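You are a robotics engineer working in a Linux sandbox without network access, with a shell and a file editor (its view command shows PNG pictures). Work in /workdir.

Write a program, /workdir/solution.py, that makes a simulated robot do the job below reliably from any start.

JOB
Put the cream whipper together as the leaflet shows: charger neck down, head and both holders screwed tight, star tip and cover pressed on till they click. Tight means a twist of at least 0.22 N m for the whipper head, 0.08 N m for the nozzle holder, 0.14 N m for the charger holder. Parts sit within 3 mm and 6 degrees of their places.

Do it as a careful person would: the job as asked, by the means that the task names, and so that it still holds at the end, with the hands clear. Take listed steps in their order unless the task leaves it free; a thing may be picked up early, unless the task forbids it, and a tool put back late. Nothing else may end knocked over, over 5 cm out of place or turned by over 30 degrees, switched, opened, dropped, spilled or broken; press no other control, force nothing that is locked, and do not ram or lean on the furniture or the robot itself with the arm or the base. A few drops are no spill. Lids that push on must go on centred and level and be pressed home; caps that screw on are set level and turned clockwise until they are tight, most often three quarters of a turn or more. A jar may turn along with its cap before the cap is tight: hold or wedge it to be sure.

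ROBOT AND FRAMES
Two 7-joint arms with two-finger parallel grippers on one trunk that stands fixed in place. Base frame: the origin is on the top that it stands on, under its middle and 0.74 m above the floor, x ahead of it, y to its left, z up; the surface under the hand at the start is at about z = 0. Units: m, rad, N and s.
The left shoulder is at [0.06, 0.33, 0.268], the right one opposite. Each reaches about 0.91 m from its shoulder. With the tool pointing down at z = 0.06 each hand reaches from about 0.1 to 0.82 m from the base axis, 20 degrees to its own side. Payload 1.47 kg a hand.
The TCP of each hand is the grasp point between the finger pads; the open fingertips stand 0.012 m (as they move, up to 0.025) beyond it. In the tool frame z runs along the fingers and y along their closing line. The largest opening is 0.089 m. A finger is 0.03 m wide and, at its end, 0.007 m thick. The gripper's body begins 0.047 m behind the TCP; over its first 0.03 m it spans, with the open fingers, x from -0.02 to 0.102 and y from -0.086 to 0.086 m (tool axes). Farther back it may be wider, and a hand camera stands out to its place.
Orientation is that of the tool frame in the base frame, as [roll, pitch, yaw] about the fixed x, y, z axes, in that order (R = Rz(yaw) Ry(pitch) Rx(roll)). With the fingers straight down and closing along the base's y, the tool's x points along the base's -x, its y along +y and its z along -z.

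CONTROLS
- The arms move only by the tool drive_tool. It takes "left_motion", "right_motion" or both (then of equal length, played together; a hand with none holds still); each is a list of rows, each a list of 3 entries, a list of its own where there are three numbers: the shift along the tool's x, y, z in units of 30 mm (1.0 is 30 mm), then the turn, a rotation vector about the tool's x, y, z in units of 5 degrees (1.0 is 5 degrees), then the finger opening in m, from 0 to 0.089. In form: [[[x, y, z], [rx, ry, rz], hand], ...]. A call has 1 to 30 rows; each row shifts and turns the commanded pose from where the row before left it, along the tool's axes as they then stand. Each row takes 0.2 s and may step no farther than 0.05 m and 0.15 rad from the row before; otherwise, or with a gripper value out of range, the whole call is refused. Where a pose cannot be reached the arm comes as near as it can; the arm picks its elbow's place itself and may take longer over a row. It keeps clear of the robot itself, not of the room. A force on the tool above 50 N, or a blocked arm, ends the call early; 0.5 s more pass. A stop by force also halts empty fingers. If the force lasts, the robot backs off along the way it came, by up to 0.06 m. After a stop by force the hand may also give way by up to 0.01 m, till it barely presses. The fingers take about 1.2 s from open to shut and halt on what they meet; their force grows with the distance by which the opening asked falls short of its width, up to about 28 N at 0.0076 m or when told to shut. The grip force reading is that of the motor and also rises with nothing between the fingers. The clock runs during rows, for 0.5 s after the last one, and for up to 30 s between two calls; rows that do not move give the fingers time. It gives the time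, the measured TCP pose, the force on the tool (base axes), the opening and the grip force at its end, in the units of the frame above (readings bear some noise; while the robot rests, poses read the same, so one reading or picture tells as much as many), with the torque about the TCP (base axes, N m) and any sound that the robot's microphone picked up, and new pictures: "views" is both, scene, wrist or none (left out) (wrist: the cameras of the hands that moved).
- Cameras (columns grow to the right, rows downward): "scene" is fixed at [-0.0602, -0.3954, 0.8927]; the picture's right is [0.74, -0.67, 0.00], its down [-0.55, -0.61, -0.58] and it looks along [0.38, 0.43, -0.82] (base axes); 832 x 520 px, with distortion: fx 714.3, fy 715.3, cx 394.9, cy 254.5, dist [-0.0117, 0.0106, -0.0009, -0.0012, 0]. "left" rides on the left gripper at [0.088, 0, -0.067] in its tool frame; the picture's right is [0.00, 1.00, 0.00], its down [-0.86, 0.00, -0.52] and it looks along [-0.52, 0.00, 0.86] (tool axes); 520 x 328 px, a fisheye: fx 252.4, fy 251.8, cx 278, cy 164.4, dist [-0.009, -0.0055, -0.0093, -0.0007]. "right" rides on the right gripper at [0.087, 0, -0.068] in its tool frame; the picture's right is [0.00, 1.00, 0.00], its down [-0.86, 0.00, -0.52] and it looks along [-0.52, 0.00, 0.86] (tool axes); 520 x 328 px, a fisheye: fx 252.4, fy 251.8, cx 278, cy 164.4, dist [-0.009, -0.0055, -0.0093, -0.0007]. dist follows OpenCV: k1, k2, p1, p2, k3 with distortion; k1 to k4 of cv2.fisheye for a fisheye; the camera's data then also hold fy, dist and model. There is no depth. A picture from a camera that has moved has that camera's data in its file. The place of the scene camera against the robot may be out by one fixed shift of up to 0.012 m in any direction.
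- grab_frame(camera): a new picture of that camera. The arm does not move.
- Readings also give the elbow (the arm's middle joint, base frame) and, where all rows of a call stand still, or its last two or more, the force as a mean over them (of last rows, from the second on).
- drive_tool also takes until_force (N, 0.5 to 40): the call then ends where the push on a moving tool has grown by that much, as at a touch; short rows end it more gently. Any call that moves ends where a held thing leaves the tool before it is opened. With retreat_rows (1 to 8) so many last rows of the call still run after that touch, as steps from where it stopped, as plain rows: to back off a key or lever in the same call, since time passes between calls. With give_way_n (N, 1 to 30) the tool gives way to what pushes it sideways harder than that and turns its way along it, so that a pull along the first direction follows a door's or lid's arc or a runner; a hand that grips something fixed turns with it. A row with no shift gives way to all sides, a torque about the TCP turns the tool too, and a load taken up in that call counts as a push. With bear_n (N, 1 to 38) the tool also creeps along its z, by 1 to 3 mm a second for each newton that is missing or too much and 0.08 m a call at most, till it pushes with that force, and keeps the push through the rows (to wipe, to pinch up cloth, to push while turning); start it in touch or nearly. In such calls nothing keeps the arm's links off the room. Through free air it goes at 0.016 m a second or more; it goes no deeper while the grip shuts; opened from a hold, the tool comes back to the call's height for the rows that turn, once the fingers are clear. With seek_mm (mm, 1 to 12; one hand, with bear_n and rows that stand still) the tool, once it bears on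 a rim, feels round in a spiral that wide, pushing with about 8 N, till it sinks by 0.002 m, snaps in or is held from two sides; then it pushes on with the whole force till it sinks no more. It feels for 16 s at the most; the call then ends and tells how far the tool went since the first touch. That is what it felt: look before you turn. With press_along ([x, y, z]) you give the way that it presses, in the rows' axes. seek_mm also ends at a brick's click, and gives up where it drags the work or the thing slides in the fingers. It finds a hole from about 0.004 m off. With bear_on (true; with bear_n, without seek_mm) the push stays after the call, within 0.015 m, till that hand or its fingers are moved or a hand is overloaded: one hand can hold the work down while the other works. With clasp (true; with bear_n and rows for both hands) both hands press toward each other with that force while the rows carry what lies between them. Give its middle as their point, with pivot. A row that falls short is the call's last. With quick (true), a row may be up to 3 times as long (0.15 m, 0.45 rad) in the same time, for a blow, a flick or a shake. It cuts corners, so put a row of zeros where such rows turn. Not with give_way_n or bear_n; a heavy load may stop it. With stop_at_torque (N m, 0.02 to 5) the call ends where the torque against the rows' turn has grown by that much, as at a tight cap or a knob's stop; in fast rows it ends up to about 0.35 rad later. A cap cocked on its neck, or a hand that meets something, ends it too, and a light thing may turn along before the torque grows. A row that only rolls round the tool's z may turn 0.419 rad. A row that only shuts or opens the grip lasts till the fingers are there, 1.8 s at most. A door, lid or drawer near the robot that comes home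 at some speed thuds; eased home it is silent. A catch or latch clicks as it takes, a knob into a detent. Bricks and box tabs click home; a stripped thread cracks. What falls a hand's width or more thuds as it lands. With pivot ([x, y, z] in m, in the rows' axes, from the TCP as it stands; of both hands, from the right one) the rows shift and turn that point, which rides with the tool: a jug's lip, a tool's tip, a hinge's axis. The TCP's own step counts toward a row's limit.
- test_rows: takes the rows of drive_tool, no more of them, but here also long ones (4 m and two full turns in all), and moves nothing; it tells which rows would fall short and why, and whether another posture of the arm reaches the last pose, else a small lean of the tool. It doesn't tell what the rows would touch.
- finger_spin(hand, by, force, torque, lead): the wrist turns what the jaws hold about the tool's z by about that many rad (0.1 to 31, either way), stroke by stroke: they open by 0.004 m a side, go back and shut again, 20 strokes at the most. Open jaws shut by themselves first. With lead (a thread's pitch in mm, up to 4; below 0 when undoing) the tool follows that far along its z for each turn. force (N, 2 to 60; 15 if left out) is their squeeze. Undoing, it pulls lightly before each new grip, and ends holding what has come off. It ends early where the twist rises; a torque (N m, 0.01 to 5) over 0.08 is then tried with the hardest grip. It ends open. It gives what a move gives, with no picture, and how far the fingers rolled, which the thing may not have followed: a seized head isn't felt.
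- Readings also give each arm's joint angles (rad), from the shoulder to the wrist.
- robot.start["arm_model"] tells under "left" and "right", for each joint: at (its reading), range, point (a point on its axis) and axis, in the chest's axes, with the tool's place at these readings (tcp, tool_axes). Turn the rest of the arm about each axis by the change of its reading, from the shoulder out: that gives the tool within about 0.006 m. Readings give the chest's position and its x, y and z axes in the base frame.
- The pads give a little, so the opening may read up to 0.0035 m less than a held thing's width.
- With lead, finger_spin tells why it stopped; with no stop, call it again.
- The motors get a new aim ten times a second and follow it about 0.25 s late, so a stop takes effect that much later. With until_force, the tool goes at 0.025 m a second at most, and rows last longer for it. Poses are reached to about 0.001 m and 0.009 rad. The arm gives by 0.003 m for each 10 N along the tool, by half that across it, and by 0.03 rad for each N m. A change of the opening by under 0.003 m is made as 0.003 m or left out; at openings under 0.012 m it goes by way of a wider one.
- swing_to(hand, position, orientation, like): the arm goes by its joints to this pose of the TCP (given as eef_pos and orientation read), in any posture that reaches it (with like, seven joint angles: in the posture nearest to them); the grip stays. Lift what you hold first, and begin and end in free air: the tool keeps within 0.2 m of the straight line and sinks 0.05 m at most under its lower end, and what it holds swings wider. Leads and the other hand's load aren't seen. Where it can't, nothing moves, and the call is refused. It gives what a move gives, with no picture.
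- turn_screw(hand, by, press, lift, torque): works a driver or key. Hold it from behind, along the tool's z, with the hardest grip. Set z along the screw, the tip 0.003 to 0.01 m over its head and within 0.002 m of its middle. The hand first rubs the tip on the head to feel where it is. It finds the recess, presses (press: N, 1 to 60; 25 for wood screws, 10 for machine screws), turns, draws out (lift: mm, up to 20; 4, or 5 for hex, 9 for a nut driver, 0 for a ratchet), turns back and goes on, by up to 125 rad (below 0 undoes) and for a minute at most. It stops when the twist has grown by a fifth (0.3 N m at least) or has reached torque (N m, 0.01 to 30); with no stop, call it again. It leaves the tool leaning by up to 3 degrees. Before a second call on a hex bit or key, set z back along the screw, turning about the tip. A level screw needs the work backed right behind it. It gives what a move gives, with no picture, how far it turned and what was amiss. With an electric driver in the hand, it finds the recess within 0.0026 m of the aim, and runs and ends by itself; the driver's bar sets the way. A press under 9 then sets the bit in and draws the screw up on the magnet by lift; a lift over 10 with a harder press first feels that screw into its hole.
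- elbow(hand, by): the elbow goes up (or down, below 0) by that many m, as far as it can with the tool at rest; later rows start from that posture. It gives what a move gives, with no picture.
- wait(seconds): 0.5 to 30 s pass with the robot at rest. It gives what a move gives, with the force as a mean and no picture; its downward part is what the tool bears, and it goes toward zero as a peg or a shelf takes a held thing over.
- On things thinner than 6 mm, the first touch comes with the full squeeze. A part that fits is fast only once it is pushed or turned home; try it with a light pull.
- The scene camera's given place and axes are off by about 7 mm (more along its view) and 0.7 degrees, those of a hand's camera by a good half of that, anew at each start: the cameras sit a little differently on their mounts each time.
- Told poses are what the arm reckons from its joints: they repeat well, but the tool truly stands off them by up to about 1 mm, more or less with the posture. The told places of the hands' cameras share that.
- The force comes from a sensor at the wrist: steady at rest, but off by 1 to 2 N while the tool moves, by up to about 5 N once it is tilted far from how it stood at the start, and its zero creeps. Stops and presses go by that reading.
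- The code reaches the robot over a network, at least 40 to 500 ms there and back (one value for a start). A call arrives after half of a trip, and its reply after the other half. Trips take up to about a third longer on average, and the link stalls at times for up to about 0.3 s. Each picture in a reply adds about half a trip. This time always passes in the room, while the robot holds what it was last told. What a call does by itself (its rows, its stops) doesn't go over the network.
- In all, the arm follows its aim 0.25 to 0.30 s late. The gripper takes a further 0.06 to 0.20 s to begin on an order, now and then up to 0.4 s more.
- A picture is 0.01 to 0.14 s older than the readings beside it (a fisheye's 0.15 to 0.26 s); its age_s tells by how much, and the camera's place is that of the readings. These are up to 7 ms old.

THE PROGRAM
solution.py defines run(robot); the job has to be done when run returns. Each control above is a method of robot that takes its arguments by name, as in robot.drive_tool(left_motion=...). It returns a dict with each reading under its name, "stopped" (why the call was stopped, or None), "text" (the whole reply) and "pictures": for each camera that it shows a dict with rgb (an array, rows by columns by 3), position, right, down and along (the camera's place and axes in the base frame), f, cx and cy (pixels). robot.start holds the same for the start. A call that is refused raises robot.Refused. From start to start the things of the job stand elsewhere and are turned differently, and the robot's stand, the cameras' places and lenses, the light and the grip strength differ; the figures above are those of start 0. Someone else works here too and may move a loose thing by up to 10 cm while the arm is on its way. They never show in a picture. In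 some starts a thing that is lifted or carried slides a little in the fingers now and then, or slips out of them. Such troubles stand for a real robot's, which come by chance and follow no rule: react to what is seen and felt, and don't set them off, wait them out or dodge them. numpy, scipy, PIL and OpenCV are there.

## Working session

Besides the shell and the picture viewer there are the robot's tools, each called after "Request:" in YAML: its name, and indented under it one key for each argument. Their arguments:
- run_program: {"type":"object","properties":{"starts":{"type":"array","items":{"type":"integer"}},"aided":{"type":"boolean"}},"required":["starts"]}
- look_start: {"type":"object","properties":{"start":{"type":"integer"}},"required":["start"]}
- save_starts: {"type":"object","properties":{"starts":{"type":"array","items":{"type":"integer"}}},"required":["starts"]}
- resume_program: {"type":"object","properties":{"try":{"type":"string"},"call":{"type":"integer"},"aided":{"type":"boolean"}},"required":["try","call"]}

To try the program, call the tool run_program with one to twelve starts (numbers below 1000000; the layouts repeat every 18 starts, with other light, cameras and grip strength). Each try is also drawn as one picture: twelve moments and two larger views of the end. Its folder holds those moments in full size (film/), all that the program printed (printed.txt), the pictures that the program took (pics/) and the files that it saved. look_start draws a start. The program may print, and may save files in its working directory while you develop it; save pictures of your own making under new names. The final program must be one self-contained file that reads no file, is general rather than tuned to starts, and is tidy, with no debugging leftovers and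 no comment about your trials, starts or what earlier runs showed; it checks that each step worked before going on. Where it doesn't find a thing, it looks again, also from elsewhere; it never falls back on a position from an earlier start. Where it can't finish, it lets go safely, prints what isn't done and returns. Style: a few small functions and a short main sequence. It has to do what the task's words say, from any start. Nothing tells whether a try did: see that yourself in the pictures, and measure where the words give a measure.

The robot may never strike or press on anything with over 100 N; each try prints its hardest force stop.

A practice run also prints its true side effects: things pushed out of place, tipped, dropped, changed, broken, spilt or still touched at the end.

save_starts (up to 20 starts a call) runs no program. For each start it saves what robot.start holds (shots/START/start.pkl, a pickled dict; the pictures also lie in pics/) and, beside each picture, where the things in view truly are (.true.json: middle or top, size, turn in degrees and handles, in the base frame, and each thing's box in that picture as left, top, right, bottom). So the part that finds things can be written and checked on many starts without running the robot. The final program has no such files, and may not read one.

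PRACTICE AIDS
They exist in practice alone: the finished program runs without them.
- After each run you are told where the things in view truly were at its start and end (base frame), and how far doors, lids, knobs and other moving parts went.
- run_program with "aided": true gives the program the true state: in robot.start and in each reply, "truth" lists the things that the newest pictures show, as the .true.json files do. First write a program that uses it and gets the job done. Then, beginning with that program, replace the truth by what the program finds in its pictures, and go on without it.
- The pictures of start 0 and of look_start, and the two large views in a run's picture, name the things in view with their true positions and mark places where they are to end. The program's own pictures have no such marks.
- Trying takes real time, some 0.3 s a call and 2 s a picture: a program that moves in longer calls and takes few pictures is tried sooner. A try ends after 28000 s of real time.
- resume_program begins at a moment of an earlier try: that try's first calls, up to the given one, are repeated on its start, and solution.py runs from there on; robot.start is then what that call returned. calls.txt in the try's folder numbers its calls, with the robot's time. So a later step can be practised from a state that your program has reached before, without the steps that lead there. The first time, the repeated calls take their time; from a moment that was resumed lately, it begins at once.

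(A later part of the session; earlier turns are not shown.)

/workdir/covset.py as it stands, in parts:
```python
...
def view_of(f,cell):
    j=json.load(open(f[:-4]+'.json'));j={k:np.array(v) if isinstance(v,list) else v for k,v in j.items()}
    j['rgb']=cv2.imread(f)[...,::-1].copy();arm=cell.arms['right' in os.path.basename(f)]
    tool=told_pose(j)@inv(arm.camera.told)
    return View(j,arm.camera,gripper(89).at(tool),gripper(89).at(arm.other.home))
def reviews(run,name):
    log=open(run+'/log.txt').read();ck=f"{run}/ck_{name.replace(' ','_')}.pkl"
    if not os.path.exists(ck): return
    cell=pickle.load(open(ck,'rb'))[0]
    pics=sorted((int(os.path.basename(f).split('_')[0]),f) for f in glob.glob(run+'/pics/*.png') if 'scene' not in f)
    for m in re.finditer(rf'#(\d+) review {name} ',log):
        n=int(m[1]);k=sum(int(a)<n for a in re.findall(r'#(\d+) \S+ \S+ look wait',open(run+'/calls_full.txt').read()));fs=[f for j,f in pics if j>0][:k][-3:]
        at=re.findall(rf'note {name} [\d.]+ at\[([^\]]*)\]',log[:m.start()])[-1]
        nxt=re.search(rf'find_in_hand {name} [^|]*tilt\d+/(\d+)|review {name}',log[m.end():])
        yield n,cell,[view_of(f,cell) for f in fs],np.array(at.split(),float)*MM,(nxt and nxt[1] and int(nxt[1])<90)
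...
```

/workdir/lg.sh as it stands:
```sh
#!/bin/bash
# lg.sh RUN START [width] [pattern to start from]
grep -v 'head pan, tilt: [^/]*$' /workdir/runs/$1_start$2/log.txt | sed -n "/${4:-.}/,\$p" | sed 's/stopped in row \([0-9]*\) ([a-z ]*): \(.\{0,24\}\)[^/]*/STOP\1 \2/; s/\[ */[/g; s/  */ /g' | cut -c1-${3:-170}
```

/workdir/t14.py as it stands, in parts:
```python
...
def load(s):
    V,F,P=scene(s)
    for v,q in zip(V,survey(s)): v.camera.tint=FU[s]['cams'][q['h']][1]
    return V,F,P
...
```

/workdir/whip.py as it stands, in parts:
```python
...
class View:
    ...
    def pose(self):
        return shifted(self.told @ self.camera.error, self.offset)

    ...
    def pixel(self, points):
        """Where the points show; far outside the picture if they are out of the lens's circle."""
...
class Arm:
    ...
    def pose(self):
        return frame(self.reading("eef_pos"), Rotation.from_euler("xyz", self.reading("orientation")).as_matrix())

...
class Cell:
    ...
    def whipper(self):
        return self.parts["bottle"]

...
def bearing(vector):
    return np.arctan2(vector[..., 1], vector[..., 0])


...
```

Request:
run_program:
  starts: [22,32,33,34,20,21,23,24,25,28]
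  aided: true

```text
start 22: the program ran to its end; ended at 1735 s after 1046 calls; force stops 0; side effects: none; picture: runs/050_start22/film.png
truly, at the start (base frame, m): whipper bottle middle [0.213, 0.053, 0.059], turned -79.0 degrees; grip sleeve middle [0.222, 0.181, 0.032], turned 75.0 degrees; measuring tube middle [0.078, 0.223, 0.019], turned -84.0 degrees; gasket middle [0.32, 0.28, 0.022], turned 90.0 degrees; valve piston middle [0.405, -0.065, 0.019], turned 164.0 degrees; cream charger middle [0.249, -0.217, 0.042], turned -22.0 degrees; whipper head middle [0.318, 0.11, 0.033], turned -168.0 degrees; nozzle holder middle [0.352, -0.229, 0.021], turned -170.0 degrees; charger holder middle [0.323, -0.132, 0.024], turned 63.0 degrees; star tip middle [0.236, -0.12, 0.017], turned -24.0 degrees; tip cover middle [0.131, -0.108, 0.019], turned -95.0 degrees; leaflet middle [0.525, -0.003, 0.133], turned -90.0 degrees; drying board middle [0.262, -0.135, 0.019], turned -90.0 degrees; drying board middle [0.265, 0.23, 0.012], turned -90.0 degrees
truly, at the end (base frame, m): whipper bottle middle [0.206, 0.057, 0.059], turned -80.0 degrees; grip sleeve middle [0.206, 0.057, 0.034], turned 80.0 degrees; whipper head middle [0.204, 0.046, 0.135], turned 171.0 degrees; nozzle holder middle [0.223, 0.054, 0.173], turned 29.0 degrees; charger holder middle [0.192, 0.059, 0.182], turned -17.0 degrees; star tip middle [0.223, 0.054, 0.202], turned -69.0 degrees; tip cover middle [0.223, 0.054, 0.211], turned -60.0 degrees

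start 32: the program ran to its end; ended at 1650 s after 1026 calls; force stops 0; side effects: none; picture: runs/050_start32/film.png
truly, at the start (base frame, m): whipper bottle middle [0.332, -0.131, 0.059], turned -103.0 degrees; grip sleeve middle [0.249, 0.029, 0.032], turned -155.0 degrees; measuring tube middle [0.268, 0.17, 0.034], turned -143.0 degrees; gasket middle [0.418, 0.136, 0.022], turned 89.0 degrees; valve piston middle [0.44, -0.235, 0.028], turned 125.0 degrees; cream charger middle [0.389, -0.208, 0.033], turned 3.0 degrees; whipper head middle [0.463, 0.055, 0.038], turned 4.0 degrees; nozzle holder middle [0.27, -0.304, 0.021], turned -117.0 degrees; charger holder middle [0.466, -0.308, 0.024], turned 28.0 degrees; star tip middle [0.543, -0.348, 0.008], turned 178.0 degrees; tip cover middle [0.506, -0.197, 0.015], turned 64.0 degrees; drying board middle [0.363, 0.087, 0.012], turned -91.0 degrees; drying board middle [0.365, -0.32, 0.019], turned -90.0 degrees; leaflet middle [0.632, -0.108, 0.133], turned -90.0 degrees
truly, at the end (base frame, m): whipper bottle middle [0.331, -0.129, 0.059], turned -106.0 degrees; grip sleeve middle [0.331, -0.129, 0.034], turned -126.0 degrees; whipper head middle [0.342, -0.128, 0.135], turned -84.0 degrees; nozzle holder middle [0.33, -0.111, 0.173], turned 30.0 degrees; charger holder middle [0.333, -0.143, 0.182], turned -49.0 degrees; star tip middle [0.33, -0.111, 0.202], turned 128.0 degrees; tip cover middle [0.33, -0.111, 0.211], turned 167.0 degrees; drying board middle [0.365, -0.32, 0.019], turned -90.0 degrees

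start 33: the program ran to its end; ended at 2229 s after 1265 calls; force stops 0; side effects: none; picture: runs/050_start33/film.png
truly, at the start (base frame, m): whipper bottle middle [0.206, 0.007, 0.059], turned -60.0 degrees; grip sleeve middle [0.118, 0.206, 0.029], turned -83.0 degrees; measuring tube middle [0.285, 0.364, 0.019], turned 156.0 degrees; gasket middle [0.32, 0.28, 0.022], turned 90.0 degrees; valve piston middle [0.267, -0.251, 0.028], turned -109.0 degrees; cream charger middle [0.306, -0.086, 0.042], turned 116.0 degrees; whipper head middle [0.376, 0.195, 0.038], turned 161.0 degrees; nozzle holder middle [0.339, -0.2, 0.02], turned 5.0 degrees; charger holder middle [0.133, -0.091, 0.024], turned -3.0 degrees; star tip middle [0.157, -0.245, 0.017], turned 168.0 degrees; tip cover middle [0.372, -0.163, 0.019], turned -25.0 degrees; leaflet middle [0.53, 0.03, 0.133], turned -90.0 degrees; drying board middle [0.265, 0.23, 0.012], turned -90.0 degrees; drying board middle [0.265, -0.17, 0.019], turned -90.0 degrees
truly, at the end (base frame, m): whipper bottle middle [0.205, 0.009, 0.059], turned -66.0 degrees; grip sleeve middle [0.205, 0.008, 0.034], turned 161.0 degrees; whipper head middle [0.2, 0.0, 0.135], turned 153.0 degrees; nozzle holder middle [0.221, 0.001, 0.173], turned -12.0 degrees; charger holder middle [0.192, 0.015, 0.182], turned 1.0 degrees; star tip middle [0.221, 0.001, 0.202], turned -96.0 degrees; tip cover middle [0.221, 0.001, 0.211], turned 5.0 degrees

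start 34: the program ran to its end; ended at 1677 s after 1025 calls; force stops 0; side effects: none; picture: runs/050_start34/film.png
truly, at the start (base frame, m): whipper bottle middle [0.226, -0.05, 0.059], turned -88.0 degrees; grip sleeve middle [0.16, 0.119, 0.032], turned 140.0 degrees; measuring tube middle [0.157, 0.268, 0.034], turned -74.0 degrees; gasket middle [0.328, 0.205, 0.022], turned 84.0 degrees; valve piston middle [0.372, -0.182, 0.028], turned -98.0 degrees; cream charger middle [0.4, -0.314, 0.042], turned -39.0 degrees; whipper head middle [0.374, 0.084, 0.038], turned -20.0 degrees; nozzle holder middle [0.244, -0.196, 0.021], turned -14.0 degrees; charger holder middle [0.281, -0.082, 0.015], turned 98.0 degrees; star tip middle [0.321, -0.265, 0.017], turned 81.0 degrees; tip cover middle [0.403, -0.214, 0.019], turned -71.0 degrees; drying board middle [0.271, -0.225, 0.019], turned -86.0 degrees; leaflet middle [0.53, -0.02, 0.133], turned -90.0 degrees; drying board middle [0.268, 0.161, 0.012], turned -96.0 degrees
truly, at the end (base frame, m): whipper bottle middle [0.227, -0.051, 0.059], turned -91.0 degrees; grip sleeve middle [0.227, -0.051, 0.034], turned 157.0 degrees; whipper head middle [0.227, -0.061, 0.135], turned -176.0 degrees; nozzle holder middle [0.244, -0.05, 0.173], turned 72.0 degrees; charger holder middle [0.212, -0.052, 0.182], turned -175.0 degrees; star tip middle [0.244, -0.05, 0.202], turned -124.0 degrees; tip cover middle [0.244, -0.05, 0.211], turned -176.0 degrees

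start 20: the program ran to its end; ended at 1616 s after 911 calls; force stops 0; side effects: none; picture: runs/050_start20/film.png
truly, at the start (base frame, m): whipper bottle middle [0.335, 0.017, 0.059], turned -76.0 degrees; grip sleeve middle [0.311, 0.251, 0.032], turned 163.0 degrees; measuring tube middle [0.184, 0.082, 0.019], turned 127.0 degrees; gasket middle [0.407, 0.236, 0.022], turned 96.0 degrees; valve piston middle [0.292, -0.27, 0.028], turned -35.0 degrees; cream charger middle [0.345, -0.213, 0.042], turned -139.0 degrees; whipper head middle [0.396, 0.129, 0.038], turned -128.0 degrees; nozzle holder middle [0.474, -0.146, 0.021], turned -140.0 degrees; charger holder middle [0.395, -0.283, 0.024], turned 131.0 degrees; star tip middle [0.428, -0.203, 0.017], turned 163.0 degrees; tip cover middle [0.294, -0.169, 0.019], turned 96.0 degrees; drying board middle [0.355, -0.215, 0.019], turned -103.0 degrees; drying board middle [0.357, 0.181, 0.012], turned -84.0 degrees; leaflet middle [0.63, -0.02, 0.133], turned -90.0 degrees
truly, at the end (base frame, m): whipper bottle middle [0.336, 0.018, 0.059], turned -76.0 degrees; grip sleeve middle [0.336, 0.017, 0.034], turned 151.0 degrees; whipper head middle [0.33, 0.01, 0.135], turned 142.0 degrees; nozzle holder middle [0.35, 0.007, 0.173], turned 133.0 degrees; charger holder middle [0.325, 0.027, 0.182], turned -48.0 degrees; star tip middle [0.35, 0.007, 0.202], turned -129.0 degrees; tip cover middle [0.35, 0.007, 0.211], turned -37.0 degrees

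start 21: the program ran to its end; ended at 1722 s after 973 calls; force stops 0; side effects: none; picture: runs/050_start21/film.png
truly, at the start (base frame, m): whipper bottle middle [0.225, -0.106, 0.059], turned -76.0 degrees; grip sleeve middle [0.163, 0.103, 0.032], turned -2.0 degrees; measuring tube middle [0.237, 0.287, 0.019], turned -9.0 degrees; gasket middle [0.32, 0.18, 0.022], turned 90.0 degrees; valve piston middle [0.232, -0.356, 0.028], turned -178.0 degrees; cream charger middle [0.388, -0.264, 0.042], turned 178.0 degrees; whipper head middle [0.292, 0.023, 0.037], turned 8.0 degrees; nozzle holder middle [0.363, -0.359, 0.021], turned 122.0 degrees; charger holder middle [0.311, -0.316, 0.024], turned -122.0 degrees; star tip middle [0.258, -0.281, 0.017], turned 51.0 degrees; tip cover middle [0.361, -0.181, 0.019], turned 124.0 degrees; leaflet middle [0.529, -0.073, 0.133], turned -91.0 degrees; drying board middle [0.27, -0.27, 0.019], turned -92.0 degrees; drying board middle [0.265, 0.13, 0.012], turned -90.0 degrees
truly, at the end (base frame, m): whipper bottle middle [0.223, -0.106, 0.059], turned -79.0 degrees; grip sleeve middle [0.223, -0.105, 0.034], turned 34.0 degrees; whipper head middle [0.232, -0.111, 0.135], turned -118.0 degrees; nozzle holder middle [0.231, -0.09, 0.173], turned 33.0 degrees; charger holder middle [0.216, -0.119, 0.182], turned 14.0 degrees; star tip middle [0.231, -0.09, 0.202], turned -53.0 degrees; tip cover middle [0.232, -0.09, 0.211], turned 55.0 degrees; drying board middle [0.27, -0.27, 0.019], turned -92.0 degrees

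start 23: the program ran to its end; ended at 1892 s after 1143 calls; force stops 0; side effects: none; picture: runs/050_start23/film.png
truly, at the start (base frame, m): whipper bottle middle [0.266, -0.05, 0.059], turned -65.0 degrees; grip sleeve middle [0.168, 0.101, 0.028], turned 5.0 degrees; measuring tube middle [0.501, 0.26, 0.019], turned -67.0 degrees; gasket middle [0.37, 0.23, 0.022], turned 90.0 degrees; valve piston middle [0.457, -0.178, 0.019], turned 95.0 degrees; cream charger middle [0.411, -0.198, 0.042], turned -22.0 degrees; whipper head middle [0.271, 0.238, 0.038], turned 177.0 degrees; nozzle holder middle [0.195, -0.293, 0.021], turned -23.0 degrees; charger holder middle [0.264, -0.278, 0.024], turned -113.0 degrees; star tip middle [0.228, -0.159, 0.017], turned -147.0 degrees; tip cover middle [0.177, -0.221, 0.019], turned 49.0 degrees; drying board middle [0.297, -0.221, 0.019], turned -89.0 degrees; leaflet middle [0.58, -0.02, 0.133], turned -90.0 degrees; drying board middle [0.315, 0.18, 0.012], turned -90.0 degrees
truly, at the end (base frame, m): whipper bottle middle [0.265, -0.05, 0.059], turned -68.0 degrees; grip sleeve middle [0.265, -0.051, 0.034], turned -29.0 degrees; whipper head middle [0.263, -0.06, 0.135], turned 170.0 degrees; nozzle holder middle [0.282, -0.053, 0.173], turned 21.0 degrees; charger holder middle [0.25, -0.048, 0.182], turned 16.0 degrees; star tip middle [0.282, -0.053, 0.202], turned -53.0 degrees; tip cover middle [0.282, -0.053, 0.211], turned -131.0 degrees

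start 24: the program ran to its end; ended at 1987 s after 1129 calls; force stops 0; side effects: none; picture: runs/050_start24/film.png
truly, at the start (base frame, m): whipper bottle middle [0.322, 0.07, 0.059], turned -91.0 degrees; grip sleeve middle [0.292, 0.208, 0.032], turned -88.0 degrees; measuring tube middle [0.342, 0.344, 0.034], turned 76.0 degrees; gasket middle [0.416, 0.333, 0.022], turned 91.0 degrees; valve piston middle [0.489, -0.036, 0.028], turned 22.0 degrees; cream charger middle [0.337, -0.044, 0.042], turned 1.0 degrees; whipper head middle [0.391, 0.23, 0.038], turned 22.0 degrees; nozzle holder middle [0.473, -0.103, 0.021], turned -2.0 degrees; charger holder middle [0.433, -0.214, 0.024], turned 153.0 degrees; star tip middle [0.299, -0.12, 0.017], turned -11.0 degrees; tip cover middle [0.318, -0.214, 0.019], turned 119.0 degrees; drying board middle [0.365, -0.12, 0.019], turned -90.0 degrees; drying board middle [0.362, 0.282, 0.012], turned -89.0 degrees; leaflet middle [0.627, 0.059, 0.133], turned -91.0 degrees
truly, at the end (base frame, m): whipper bottle middle [0.324, 0.069, 0.059], turned -95.0 degrees; grip sleeve middle [0.324, 0.068, 0.034], turned -110.0 degrees; whipper head middle [0.317, 0.061, 0.135], turned 138.0 degrees; nozzle holder middle [0.337, 0.057, 0.173], turned -86.0 degrees; charger holder middle [0.313, 0.078, 0.182], turned -15.0 degrees; star tip middle [0.337, 0.057, 0.202], turned -177.0 degrees; tip cover middle [0.337, 0.057, 0.211], turned -60.0 degrees; drying board middle [0.362, 0.282, 0.012], turned -89.0 degrees

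start 25: the program ran to its end; ended at 2102 s after 1062 calls; force stops 0; side effects: none; picture: runs/050_start25/film.png
truly, at the start (base frame, m): whipper bottle middle [0.33, 0.006, 0.059], turned -104.0 degrees; grip sleeve middle [0.246, 0.154, 0.03], turned 93.0 degrees; measuring tube middle [0.252, 0.296, 0.034], turned 58.0 degrees; gasket middle [0.436, 0.28, 0.022], turned 90.0 degrees; valve piston middle [0.319, -0.249, 0.028], turned 71.0 degrees; cream charger middle [0.387, -0.165, 0.042], turned -147.0 degrees; whipper head middle [0.356, 0.255, 0.038], turned 21.0 degrees; nozzle holder middle [0.317, -0.302, 0.011], turned 33.0 degrees; charger holder middle [0.344, -0.093, 0.024], turned -51.0 degrees; star tip middle [0.398, -0.049, 0.008], turned -97.0 degrees; tip cover middle [0.257, -0.154, 0.019], turned 39.0 degrees; drying board middle [0.381, 0.23, 0.012], turned -90.0 degrees; drying board middle [0.372, -0.17, 0.019], turned -90.0 degrees; leaflet middle [0.63, 0.03, 0.133], turned -90.0 degrees
truly, at the end (base frame, m): whipper bottle middle [0.331, 0.005, 0.059], turned -106.0 degrees; grip sleeve middle [0.339, 0.006, 0.034], turned 43.0 degrees; whipper head middle [0.339, 0.011, 0.135], turned -53.0 degrees; nozzle holder middle [0.32, 0.019, 0.173], turned -151.0 degrees; charger holder middle [0.339, -0.007, 0.182], turned -23.0 degrees; star tip middle [0.32, 0.019, 0.202], turned -40.0 degrees; tip cover middle [0.32, 0.019, 0.211], turned 74.0 degrees

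start 28: the program ran to its end; ended at 1704 s after 987 calls; force stops 0; side effects: none; picture: runs/050_start28/film.png
truly, at the start (base frame, m): whipper bottle middle [0.323, -0.015, 0.059], turned -78.0 degrees; grip sleeve middle [0.226, 0.088, 0.028], turned -59.0 degrees; measuring tube middle [0.357, 0.328, 0.019], turned 167.0 degrees; gasket middle [0.42, 0.23, 0.022], turned 90.0 degrees; valve piston middle [0.351, -0.194, 0.028], turned -98.0 degrees; cream charger middle [0.407, -0.204, 0.042], turned 134.0 degrees; whipper head middle [0.25, 0.22, 0.038], turned -108.0 degrees; nozzle holder middle [0.492, -0.176, 0.021], turned 171.0 degrees; charger holder middle [0.38, -0.31, 0.024], turned -30.0 degrees; star tip middle [0.404, -0.247, 0.017], turned -78.0 degrees; tip cover middle [0.534, -0.287, 0.01], turned 57.0 degrees; drying board middle [0.364, -0.215, 0.019], turned -86.0 degrees; leaflet middle [0.627, -0.027, 0.133], turned -89.0 degrees; drying board middle [0.365, 0.18, 0.012], turned -90.0 degrees
truly, at the end (base frame, m): whipper bottle middle [0.327, -0.013, 0.059], turned -72.0 degrees; grip sleeve middle [0.327, -0.013, 0.034], turned -69.0 degrees; whipper head middle [0.336, -0.008, 0.135], turned -63.0 degrees; nozzle holder middle [0.319, 0.003, 0.173], turned 137.0 degrees; charger holder middle [0.333, -0.026, 0.182], turned -17.0 degrees; star tip middle [0.319, 0.003, 0.202], turned -4.0 degrees; tip cover middle [0.319, 0.003, 0.211], turned 176.0 degrees
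```

```bash
cd /workdir; for s in 22 32 33 34 20 21 23 24 25 28; do echo "--- $s $(grep END runs/050_start$s/log.txt)"; grep -E 'TROUBLE|REFUSED|leant|lean on|TILTS.*:[1-9]' runs/050_start$s/log.txt | grep -v 'arm refused' | cut -c1-200; done; ./lg.sh 050 25 220 '=== sleeve' | head -40; ls runs/050_start25/o0[01]*
```

```text
--- 22 END #1046 t1735 wall3135 cpu326 rss532
  #131 TROUBLE the hand did not get to the measuring tube <run>fit_part>put_on>fetch>shift_aside>pick>reach_for>descend>
  #175 swing_to REFUSED it found no way there; nothing moved like[1.35, 0.27, -0.09, 2.12, -0.76, 0.18, -2.29] from[1.55, 0.17, -0.4, 2.42, -1.35, -0.52, -2.09]
  #176 swing_to REFUSED it found no way there; nothing moved like[1.37, 0.01, -0.27, 2.31, -0.9, 0.05, -1.68] from[1.55, 0.17, -0.4, 2.42, -1.35, -0.52, -2.09]
  #178 swing_to REFUSED it found no way there; nothing moved like[1.37, 0.04, -0.21, 2.13, -1.47, 0.01, -0.97] from[1.43, -0.19, -0.39, 2.39, -2.12, -0.56, -1.4]
  #180 swing_to REFUSED it found no way there; nothing moved like[1.26, -0.05, -0.04, 1.98, -1.76, -0.29, -0.3] from[1.28, -0.24, -0.15, 2.01, -2.51, -0.82, -0.82]
  #183 swing_to REFUSED it found no way there; nothing moved like[1.03, -0.31, 0.08, 1.94, -1.17, -0.08, -0.61] from[1.11, -0.35, -0.05, 1.92, -1.87, -0.6, -0.69]
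  #186 swing_to REFUSED it found no way there; nothing moved like[1.07, 0.17, 0.17, 1.76, -0.7, 0.39, 1.26] from[-0.38, -0.15, 1.4, 1.51, -1.98, -0.28, 1.17]
  #187 swing_to REFUSED it found no way there; nothing moved like[0.13, 0.03, 1.01, 1.61, -1.37, 0.11, -0.05] from[-0.38, -0.15, 1.4, 1.51, -1.98, -0.28, 1.17]
  #190 swing_to REFUSED it found no way there; nothing moved like[0.72, -0.06, 0.42, 1.71, -1.36, 0.16, 0.53] from[0.48, -0.22, 0.55, 1.69, -1.97, -0.28, 1.12]
  #192 swing_to REFUSED it found no way there; nothing moved like[0.93, -0.04, 0.25, 1.82, -1.29, 0.14, 0.64] from[0.76, -0.29, 0.3, 2.07, -1.87, -0.53, 1.05]
  #193 swing_to REFUSED it found no way there; nothing moved like[0.84, -0.29, 0.2, 2.08, -1.25, 0.05, 0.94] from[0.76, -0.29, 0.3, 2.07, -1.87, -0.53, 1.05]
  #194 swing_to REFUSED it found no way there; nothing moved like[0.83, -0.12, 0.31, 2.12, -1.19, -0.25, 0.56] from[0.76, -0.29, 0.3, 2.07, -1.87, -0.53, 1.05]
--- 32 END #1026 t1650 wall2913 cpu193 rss594
  #138 TROUBLE stopped (right hand): the held thing left the tool; the commanded pose is now the measured one <run>fit_part>put_on>go>swing>
  #158 TROUBLE the left arm finds no free way <run>fit_part>put_on>fetch>locate>survey>go>
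  #256 TROUBLE the right arm finds no free way <run>fit_part>put_on>fetch>locate>look_round>park>go>
  #902 TROUBLE the right arm finds no free way <run>fit_part>press_home>park>park>go>
  #975 swing_to REFUSED it found no way there; nothing moved like[1.34, 0.75, 0.07, 1.85, -1.06, 2.49, -0.52] from[1.13, 0.5, 0.0, 1.85, -0.96, 2.07, 0.86]
  #977 swing_to REFUSED it found no way there; nothing moved like[1.15, 0.94, -0.02, 1.54, -0.87, 2.64, -0.59] from[1.14, 0.43, 0.01, 1.84, -0.99, 2.12, 0.79]
  #979 swing_to REFUSED it found no way there; nothing moved like[0.92, 1.15, -0.03, 1.12, -0.63, 2.93, -0.58] from[1.31, 0.61, 0.02, 1.25, -1.16, 2.46, 0.42]
--- 33 END #1265 t2228 wall3697 cpu276 rss343
  #86 TROUBLE the sleeve is not where it was <run>fit_part>put_on>fetch>pick>reach_for>sight>
  #556 TROUBLE the right arm finds no free way <run>fit_part>put_on>fetch>locate>survey>go>
  #780 TROUBLE stopped (right hand): the held thing left the tool; the commanded pose is now the measured one <run>fit_part>put_on>go>swing>
  #829 TROUBLE the right arm finds no free way <run>fit_part>put_on>fetch>locate>survey>go>
  #1013 TROUBLE the star tip cannot be lined up <run>fit_part>put_on>line_up>
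  #1042 TROUBLE the star tip cannot be lined up <run>fit_part>put_on>line_up>
--- 34 END #1025 t1677 wall3267 cpu240 rss327
  #84 TROUBLE the sleeve is not where it was <run>fit_part>put_on>fetch>pick>reach_for>sight>
--- 20 END #911 t1616 wall3001 cpu164 rss553
  #503 TROUBLE the right arm finds no free way <run>fit_part>screw_tight>bottle_held>park>park>go>
--- 21 END #973 t1721 wall3057 cpu172 rss333
--- 23 END #1143 t1892 wall3320 cpu214 rss333
  #935 TROUBLE stopped (left hand): the held thing left the tool; the commanded pose is now the measured one <run>fit_part>put_on>go>swing>
  #1038 swing_to REFUSED it found no way there; nothing moved like[0.14, 0.33, 0.16, 2.22, 1.54, 2.18, -2.44] from[0.51, 0.49, 0.25, 1.69, 0.91, 1.94, -2.07]
  #1039 swing_to REFUSED it found no way there; nothing moved like[0.23, 0.57, 0.17, 2.2, 1.46, 2.09, -2.69] from[0.51, 0.49, 0.25, 1.69, 0.91, 1.94, -2.07]
  #1039 TROUBLE the left arm finds no free way <run>fit_part>put_on>go>
--- 24 END #1129 t1987 wall3251 cpu215 rss468
  #217 TROUBLE the gasket slipped out of the fingers <run>fit_part>put_on>fetch>pick>
  #497 TROUBLE the nozzle holder is not where it was <run>fit_part>put_on>fetch>pick>reach_for>sight>
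  #547 TROUBLE stopped (right hand): the held thing left the tool; the commanded pose is now the measured one <run>fit_part>put_on>go>swing>
  #1083 TROUBLE the left arm finds no free way <run>fit_part>press_home>park>park>go>
--- 25 END #1062 t2102 wall3756 cpu217 rss564
  #784 swing_to REFUSED it found no way there; nothing moved like[1.01, 0.95, 0.76, 1.97, -1.67, 2.74, -0.44] from[1.02, 0.53, 0.5, 2.01, -1.11, 2.22, -0.43]
  #790 swing_to REFUSED it found no way there; nothing moved like[1.49, 1.3, -0.4, 0.97, -1.07, 2.64, -1.23] from[1.28, 0.8, -0.25, 1.27, -0.91, 2.04, -1.02]
  #795 swing_to REFUSED it found no way there; nothing moved like[0.84, 0.58, 0.83, 2.17, -1.77, 2.59, -0.7] from[0.9, 0.28, 0.55, 2.15, -1.18, 2.12, -0.8]
  #795 TROUBLE the right arm finds no free way <run>fit_part>put_on>go>
  #820 swing_to REFUSED it found no way there; nothing moved like[1.53, 1.11, -0.25, 1.25, -1.11, 2.53, -0.98] from[1.1, 0.75, -0.46, 1.09, -0.8, 2.65, -0.35]
  #824 swing_to REFUSED it found no way there; nothing moved like[0.96, 1.06, 0.7, 1.73, -1.64, 2.78, -0.5] from[1.15, 0.99, 0.28, 1.33, -1.8, 2.5, -0.53]
  #824 TROUBLE the right arm finds no free way <run>fit_part>put_on>go>
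  #982 swing_to REFUSED it found no way there; nothing moved like[1.43, 0.85, -0.08, 1.26, -0.87, 2.35, 2.37] from[1.16, 0.32, -0.02, 1.74, -0.57, 1.96, 2.11]
  #1014 TROUBLE the right arm finds no free way <run>fit_part>press_home>park>park>go>
--- 28 END #987 t1704 wall3005 cpu183 rss585
  #511 TROUBLE the right arm finds no free way <run>fit_part>screw_tight>bottle_held>park>park>go>
  #880 TROUBLE the cover is not where it was <run>fit_part>put_on>fetch>pick>reach_for>sight>
  #939 swing_to REFUSED it found no way there; nothing moved like[0.1, 0.31, 1.13, 1.52, -0.36, 1.8, -0.27] from[0.1, 0.0, 0.41, 1.81, -0.18, 1.5, -1.15]
  #982 TROUBLE the right arm finds no free way <run>clear_hands>park>go>
=== sleeve #67 t143 wall320
 note sleeve 0.72 at[246.7 154.3 31. ] err[0.7 0.3 1. ] tilt16/17
 #78 review sleeve cpu0
 plan sleeve right lean0 z33 w7+16 cpu3
 #87 sight sleeve 0.76 d[-3. -0.3 0. ] err[-2.2 -0.1 1. ] tilt16/17
 #92 picked sleeve o7.1
 #100 find_in_hand sleeve 0.71 d[-0. 0. -0.2] err[-1.2 0.5 0.4] tilt1/0 | bottle 0.60 d[-0.1 0.1 0. ] err[-1.3 0.1 0. ] tilt0/0 rel[1.1 -0.4 138.9] tilt0.6
 #105 find_in_hand sleeve 0.67 d[0.1 -0.1 0.1] err[-2.2 -0.1 0.7] tilt0/1 | bottle 0.59 d[0.1 -0.1 0. ] err[-1.6 -0.1 0. ] tilt0/0 rel[-0.6 0.1 125.2] tilt0.3
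 #106 lower True z84.7 F[0.5 0.1 -0.3]
 #112 inspect sleeve 0.73 d[-0.1 -0.1 -0.7] err[-1.8 0.4 -1.1] tilt0/0 | bottle 0.64 d[-0.1 0.2 0. ] err[-1.8 0.1 0. ] tilt0/0 rel[0.2 0.2 10.4] tilt0.4
 #112 > press_home
=== measuring tube #112 t232 wall487
 note measuring tube 0.62 at[252.3 296.8 34.7] err[0.3 -0.2 0.7] tilt0/0
 #125 review measuring tube cpu0
 plan measuring tube right lean0 z38 w29+16 cpu1
 #139 picked measuring tube o30.4
 route1 left cpu1 n0 watch
 route1 left cpu1 n0 watch
 route1 left cpu2 n0 watch
 route1 left cpu1 n0 watch
 #148 find_in_hand measuring tube 0.48 d[-0. 0.1 -0. ] err[-1.3 -1.3 0.4] tilt1/1 | whipper 0.58 d[-0. -0. 0.] err[-1.2 -1.4 0. ] tilt0/0 rel[-0.8 0.9 138.7] tilt1.1
 #153 find_in_hand measuring tube 0.48 d[0.1 0.1 0. ] err[-1.9 -2. 0.5] tilt0/0 | whipper 0.57 d[0.1 0.1 0. ] err[-1. -1.4 0. ] tilt0/0 rel[0.1 0.4 124.8] tilt0.1
 #154 lower True z82.9 F[-0.3 -0.5 0.4]
 #160 inspect measuring tube 0.47 d[-0.1 0.1 -0. ] err[-1.3 -1.5 -0.4] tilt1/0 | whipper 0.52 d[-0.1 -0. 0. ] err[-1.1 -1.4 0. ] tilt0/0 rel[-0.4 1.3 82.9] tilt1.0
 #160 > press_home
=== gasket #160 t335 wall625
 note gasket 0.55 at[437.2 280.2 23. ] err[1.2 0.2 1. ] tilt1/0
 #176 review gasket cpu0
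 plan gasket none cpu0
 #176 > unpeg
 plan gasket left lean0 z-9 w43+16 cpu0
 #192 397s w683 unpeg drive l {'until_force': 5} p[439.9 390. 24.7] F[-0.6 0.5 1.3] Mz0.010 o42.0 g1 j7 1.32 STOP10 the force on the tool ch
 note gasket 0.80 at[440.3 389.8 3.6] err[1.3 0.8 0.6] tilt0/0
 #205 review gasket cpu0
 plan gasket left lean30 z9 w7+16 cpu0
 #213 435s w716 pick drive l {'until_force': 2} p[449.1 405.8 29.5] F[0.3 0.1 0. ] Mz0.050 o22.9 g0 j7 -0.51 STOP3 the force on the tool ch
 #216 picked gasket o5.7
 #226 find_in_hand gasket 0.65 d[0.9 -0.1 -0.3] err[-0.4 -0.2 0.6] tilt1/1 | whipper 0.54 d[0.3 0. 0. ] err[0. 0.3 0. ] tilt0/0 rel[-3.5 0.4 156.1] tilt1.3
 in hand moved [-3.1 2.1 2. ] 1deg
 #231 find_in_hand gasket 0.63 d[1.2 0. -0.6] err[-0.2 -0. -0.1] tilt0/0 | whipper 0.55 d[0.2 -0. 0. ] err[0.3 0.2 0. ] tilt0/0 rel[-1.5 -1.3 138.4] tilt0.3
runs/050_start25/o0067_rev_bottle.jpg
runs/050_start25/o0078_rev_sleeve.jpg
runs/050_start25/o0087_sight_sleeve.jpg
runs/050_start25/o0100_find_in_hand_sleeve.jpg
runs/050_start25/o0105_find_in_hand_sleeve.jpg
runs/050_start25/o0112_inspect_sleeve.jpg
runs/050_start25/o0125_rev_measuring_tube.jpg
runs/050_start25/o0148_find_in_hand_measuring_tube.jpg
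runs/050_start25/o0153_find_in_hand_measuring_tube.jpg
runs/050_start25/o0160_inspect_measuring_tube.jpg
runs/050_start25/o0176_rev_gasket.jpg
```

View /workdir/runs/050_start25/film.png

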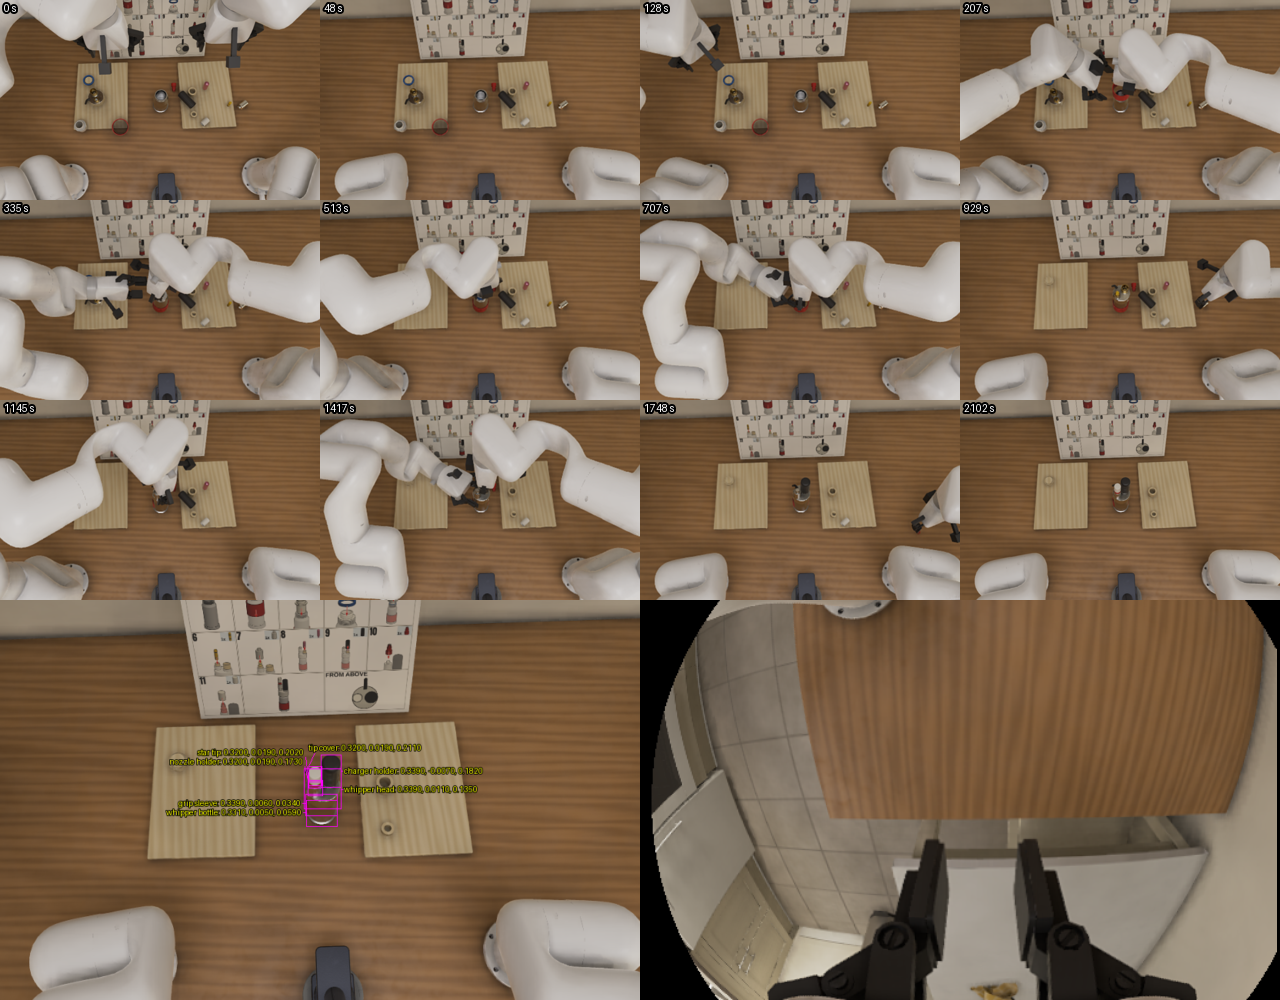

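```bash
cd /workdir && python - <<'EOF'
import pickle,glob,sys,warnings
warnings.simplefilter('ignore')
sys.path.insert(0,'/workdir')
from whip import *
for f in sorted(glob.glob('runs/050_start25/lu*.pkl')):
    d=pickle.load(open(f,'rb'));t=d['truth']
    print(f[-8:-4],d['load'][0],np.round((np.array(t['grip sleeve']['centre'])-t['whipper bottle']['centre'])*1e3),t['grip sleeve']['size'],t['whipper bottle']['centre'])
EOF
grep -n "===" runs/050_start25/log.txt
```

```text
0100 sleeve [  1.  -1. 102.] [0.059, 0.059, 0.045] [0.33, 0.006, 0.059]
0105 sleeve [ 0.  0. 88.] [0.059, 0.059, 0.045] [0.33, 0.006, 0.059]
0148 measuring tube [  0.   0. -25.] [0.059, 0.059, 0.045] [0.33, 0.006, 0.059]
0153 measuring tube [  0.   0. -25.] [0.059, 0.059, 0.045] [0.33, 0.006, 0.059]
0226 gasket [  0.   0. -25.] [0.059, 0.059, 0.045] [0.33, 0.006, 0.059]
0231 gasket [  0.   0. -25.] [0.059, 0.059, 0.045] [0.33, 0.006, 0.059]
0236 gasket [  0.   0. -25.] [0.059, 0.059, 0.045] [0.33, 0.006, 0.059]
0314 head [  0.   0. -25.] [0.059, 0.059, 0.045] [0.33, 0.006, 0.059]
0319 head [  0.   0. -25.] [0.059, 0.059, 0.045] [0.33, 0.006, 0.059]
0324 head [  0.   0. -25.] [0.059, 0.059, 0.045] [0.33, 0.006, 0.059]
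0438 piston [ -1.   0. -25.] [0.059, 0.059, 0.045] [0.33, 0.005, 0.059]
0443 piston [ -1.   0. -25.] [0.059, 0.059, 0.045] [0.33, 0.005, 0.059]
0448 piston [ -1.   0. -25.] [0.059, 0.059, 0.045] [0.33, 0.005, 0.059]
0491 nozzle holder [ -1.   0. -25.] [0.059, 0.059, 0.045] [0.33, 0.005, 0.059]
0496 nozzle holder [ -1.   0. -25.] [0.059, 0.059, 0.045] [0.33, 0.005, 0.059]
0501 nozzle holder [ -1.   0. -25.] [0.059, 0.059, 0.045] [0.33, 0.005, 0.059]
0608 charger [  8.   1. -25.] [0.059, 0.059, 0.045] [0.328, 0.005, 0.059]
0613 charger [  8.   1. -25.] [0.059, 0.059, 0.045] [0.328, 0.005, 0.059]
0618 charger [  8.   1. -25.] [0.059, 0.059, 0.045] [0.328, 0.005, 0.059]
0664 charger holder [  8.   1. -25.] [0.059, 0.059, 0.045] [0.328, 0.005, 0.059]
0669 charger holder [  8.   1. -25.] [0.059, 0.059, 0.045] [0.328, 0.005, 0.059]
0674 charger holder [  8.   1. -25.] [0.059, 0.059, 0.045] [0.328, 0.005, 0.059]
0890 star tip [  8.   1. -25.] [0.059, 0.059, 0.045] [0.33, 0.004, 0.059]
0895 star tip [  8.   1. -25.] [0.059, 0.059, 0.045] [0.33, 0.004, 0.059]
0900 star tip [  8.   1. -25.] [0.059, 0.059, 0.045] [0.33, 0.004, 0.059]
0993 cover [  8.   1. -25.] [0.059, 0.059, 0.045] [0.33, 0.005, 0.059]
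0998 cover [  8.   1. -25.] [0.059, 0.059, 0.045] [0.33, 0.005, 0.059]
15:=== sleeve #67 t143 wall320
26:=== measuring tube #112 t232 wall487
40:=== gasket #160 t335 wall625
61:=== head #283 t548 wall886
78:=== piston #402 t809 wall1503
89:=== nozzle holder #455 t912 wall1624
106:=== charger #575 t1153 wall2195
120:=== charger holder #625 t1251 wall2311
139:=== star tip #753 t1516 wall2968
188:=== cover #955 t1911 wall3450
```

```bash
cd /workdir && awk -F'[# ]+' '$2>=500 && $2<=576' runs/050_start25/calls_full.txt | grep -v 'swing\|look' | sed 's/\[ */[/g; s/  */ /g; s/ w[0-9]*//; s/stopped in row \([0-9]*\) ([a-z ]*): \(.\{0,30\}\)[^/]*/STOP\1 \2/' | cut -c1-200; python - <<'EOF'
import cv2,glob,numpy as np
fs=[f for f in sorted(glob.glob('/workdir/runs/050_start25/o0[56]*.jpg')) if 505<int(f.split('/o')[-1][:4])<615]
print([f.split('/')[-1] for f in fs])
ims=[cv2.imread(f) for f in fs];ims=[np.pad(i,((0,0),(0,900-i.shape[1]),(0,0))) for i in ims]
cv2.imwrite('/workdir/v/s.png',np.vstack(ims[:5]))
EOF
```

```text
 #502 1002s dab drive l {'until_force': 3} p[324.6 35.5 179.9] F[-0.1 -0.4 0.2] Mz-0.040 o22.9 g28 j7 -2.59 STOP18 the force on the tool changed 
 #503 1004s release drive l p[325.6 35.6 179.9] F[0.4 0. 0. ] Mz-0.050 o31.5 g0 j7 -2.59 
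 #504 1006s release drive l p[324.9 35.6 229.8] F[0.4 -0.1 -0.2] Mz-0.070 o31.5 g0 j7 -2.45 
 #514 1024s bottle_held drive l p[220.6 519.9 350. ] F[0.5 0.3 -0.3] Mz0.010 o69.5 g0 j7 -2.03 
 #520 1034s bottle_held drive l p[372.7 65.5 80.9] F[0.2 -0.2 0. ] Mz-0.040 o69.5 g0 j7 -2.80 
 #521 1037s bottle_held drive l {'until_force': 5} p[337.1 17.2 81.2] F[0.4 0.2 0.3] Mz-0.040 o69.5 g0 j7 -2.81 
 #522 1039s bottle_held drive l p[337.4 17.5 81.1] F[0.9 -0.2 0.4] Mz-0.040 o52.1 g23 j7 -2.81 
 #523 1042s come_over drive r p[220.2 -520.3 349.7] F[1. 0.9 -0.7] Mz-0.030 o40.7 g0 j7 -2.01 
 #528 1052s screw_tight drive r {'until_force': 5} p[316.4 19.3 204.6] F[0.7 1.2 0. ] Mz-0.020 o40.7 g0 j7 -1.05 
 #529 1054s screw_tight drive r p[316.4 19.1 204.5] F[0.3 0.6 0.3] Mz-0.030 o22.9 g28 j7 -1.05 
 #530 1056s screw_tight drive r p[316.4 19.1 204.4] F[0.8 1.1 0.2] Mz-0.020 o39.9 g0 j7 -1.05 
 #531 1058s wind_back drive r p[316.7 19. 204.3] F[0.5 1.4 -0.3] Mz-0.030 o39.9 g0 j7 -2.60 
 #532 1060s stroke drive r p[316.7 18.5 203.9] F[2.2 -0.4 0.2] Mz-0.050 o22.9 g28 j7 -2.60 
 #533 1064s wind_on drive r {'bear_n': 3, 'stop_at_torque': np.float64(0.15000000000000002)} p[316.8 19.2 202.4] F[0.4 -1.8 4.4] Mz0.000 o22.9 g28 j7 2.58 
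 #534 1066s stroke drive r p[316.8 18.8 202.3] F[0.6 0.8 0. ] Mz-0.020 o40.7 g0 j7 2.58 
 #535 1070s wind_back drive r p[317.1 19.1 200.7] F[1.1 1. -0.1] Mz-0.010 o40.7 g0 j7 -2.60 
 #536 1072s stroke drive r p[317.3 18.7 200.7] F[1.9 -0.9 0.1] Mz-0.040 o22.9 g28 j7 -2.60 
 #537 1076s wind_on drive r {'bear_n': 3, 'stop_at_torque': np.float64(0.15000000000000002)} p[316.6 19.2 198.8] F[1.4 -0.2 2.5] Mz-0.010 o22.9 g28 j7 2.58 
 #538 1078s stroke drive r p[316.7 19.1 197.6] F[0.9 1.2 -0.1] Mz-0.020 o40.3 g0 j7 2.58 
 #539 1081s wind_back drive r p[316.6 19. 197.4] F[0.7 1.2 0. ] Mz-0.020 o40.3 g0 j7 -2.59 
 #540 1083s stroke drive r p[317.2 18.7 197.4] F[2.3 -0.6 -0.3] Mz-0.020 o22.9 g28 j7 -2.59 
 #541 1087s wind_on drive r {'bear_n': 3, 'stop_at_torque': np.float64(0.15000000000000002)} p[316.6 19.4 195.8] F[1.2 -0.5 2.9] Mz0.000 o22.9 g27 j7 2.19 
 #542 1089s wind_on drive r {'bear_n': 3, 'stop_at_torque': np.float64(0.1)} p[316.8 19.2 195.6] F[0.9 0.2 2.6] Mz0.000 o22.9 g28 j7 2.60 
 #543 1091s stroke drive r p[316.5 19.1 194.5] F[0.7 1. -0.3] Mz-0.020 o39.9 g0 j7 2.60 
 #544 1094s wind_back drive r p[316.5 19.4 194.4] F[0.8 1.6 -0.2] Mz-0.020 o39.9 g0 j7 -1.89 
 #545 1097s stroke drive r p[316.4 19. 194.2] F[0.8 -0.8 -0.2] Mz-0.040 o22.9 g28 j7 -1.89 
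 #546 1104s wind_on drive r {'bear_n': 3, 'stop_at_torque': np.float64(0.1)} p[316.9 18.7 193.2] F[1.9 -1.4 3. ] Mz-0.010 o22.9 g28 j7 0.61 
 #547 1106s wind_on drive r {'bear_n': 3, 'stop_at_torque': np.float64(0.1)} p[316.7 18.7 193. ] F[1.5 0.1 0.5] Mz-0.140 o22.9 g28 j7 1.17 STOP7 the torque grew by the amount 
 #548 1108s creep drive r p[316.7 18.8 193. ] F[0.9 0.4 -0.3] Mz0.090 o22.9 g28 j7 1.20 
 #549 1109s creep drive r p[316.7 18.7 192.9] F[1.3 0.5 -0.5] Mz0.090 o22.9 g28 j7 1.23 
 #550 1110s creep drive r p[316.8 18.7 192.9] F[1.3 1.3 -0.2] Mz0.110 o22.9 g28 j7 1.26 
 #551 1112s creep drive r p[316.8 18.7 192.9] F[0.9 0.8 0. ] Mz0.120 o22.9 g28 j7 1.30 
 #552 1113s creep drive r p[316.8 18.7 192.9] F[1.2 1. 0.1] Mz0.110 o22.9 g27 j7 1.33 
 #553 1115s creep drive r p[316.7 18.7 192.9] F[0.8 1.2 0. ] Mz0.130 o22.9 g28 j7 1.37 
 #554 1116s stroke drive r p[316.7 18.7 192.9] F[1.2 1.2 -0.3] Mz-0.020 o39.9 g0 j7 1.37 
 #555 1118s screw_tight drive r p[316.4 18.6 223.1] F[0.5 1.1 -0.4] Mz-0.020 o39.9 g0 j7 1.36 
 #556 1120s bottle_held drive l p[337. 18.2 81.5] F[0.3 0.1 -0.2] Mz-0.040 o69.5 g0 j7 -2.81 
 #557 1121s bottle_held drive l p[372. 65.9 81.8] F[0.2 -0.4 -0.3] Mz-0.070 o69.5 g0 j7 -2.79 
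 #560 1129s screw_tight drive l p[371.7 65.6 153.5] F[0.3 -0.3 -0.3] Mz-0.070 o69.5 g0 j7 -2.69 
['o0508_inspect_nozzle_holder.jpg', 'o0575_inspect_nozzle_holder.jpg', 'o0589_rev_charger.jpg', 'o0608_find_in_hand_charger.jpg', 'o0613_find_in_hand_charger.jpg']
```

View /workdir/v/s.png

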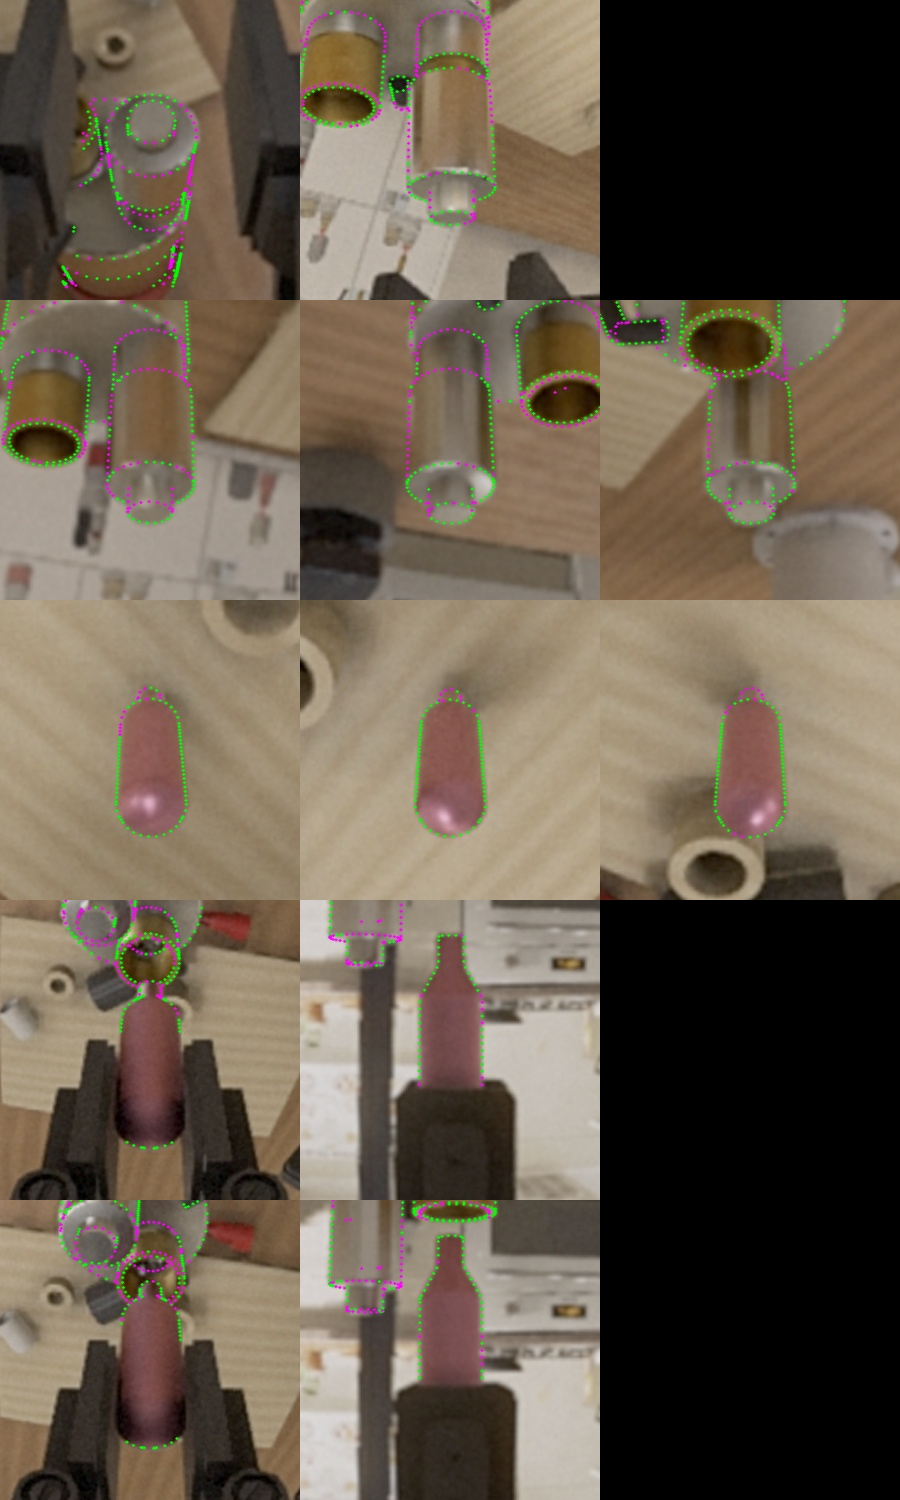

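```bash
cd /workdir && python - <<'EOF'
import cv2,glob,numpy as np,re,os,json,sys
sys.path.insert(0,'/workdir')
import warnings;warnings.simplefilter('ignore')
from covset import *
run='runs/050_start25'
cell=pickle.load(open(run+'/ck_charger.pkl','rb'))[0]
pics=[f for j,f in sorted((int(os.path.basename(f).split('_')[0]),f) for f in glob.glob(run+'/pics/*.png') if 'scene' not in f) if j>0]
ns=[int(a) for a in re.findall(r'#(\d+) \S+ \S+ look wait',open(run+'/calls_full.txt').read())]
ims=[]
for n,f in zip(ns,pics):
    if 485<n<612 or n>1040:
        v=view_of(f,cell);u=v.pixel(cell.whipper.pose[:3,3]+0.05*Z)
        if 0<u[0]<520 and 0<u[1]<328:
            im=cv2.resize(cv2.getRectSubPix(v.lens['rgb'][...,::-1].copy(),(120,120),tuple(map(float,u))),None,fx=2,fy=2,interpolation=cv2.INTER_CUBIC)
            cv2.putText(im,f'{n} az{np.degrees(bearing(v.eye-cell.whipper.centre)):.0f}',(3,15),0,0.5,(0,255,255),1);ims.append(im)
ims+=[ims[0]*0]*(-len(ims)%5)
cv2.imwrite('v/s2.png',np.vstack([np.hstack(ims[k:k+5]) for k in range(0,len(ims),5)]))
EOF
```

```text
(no output)
```

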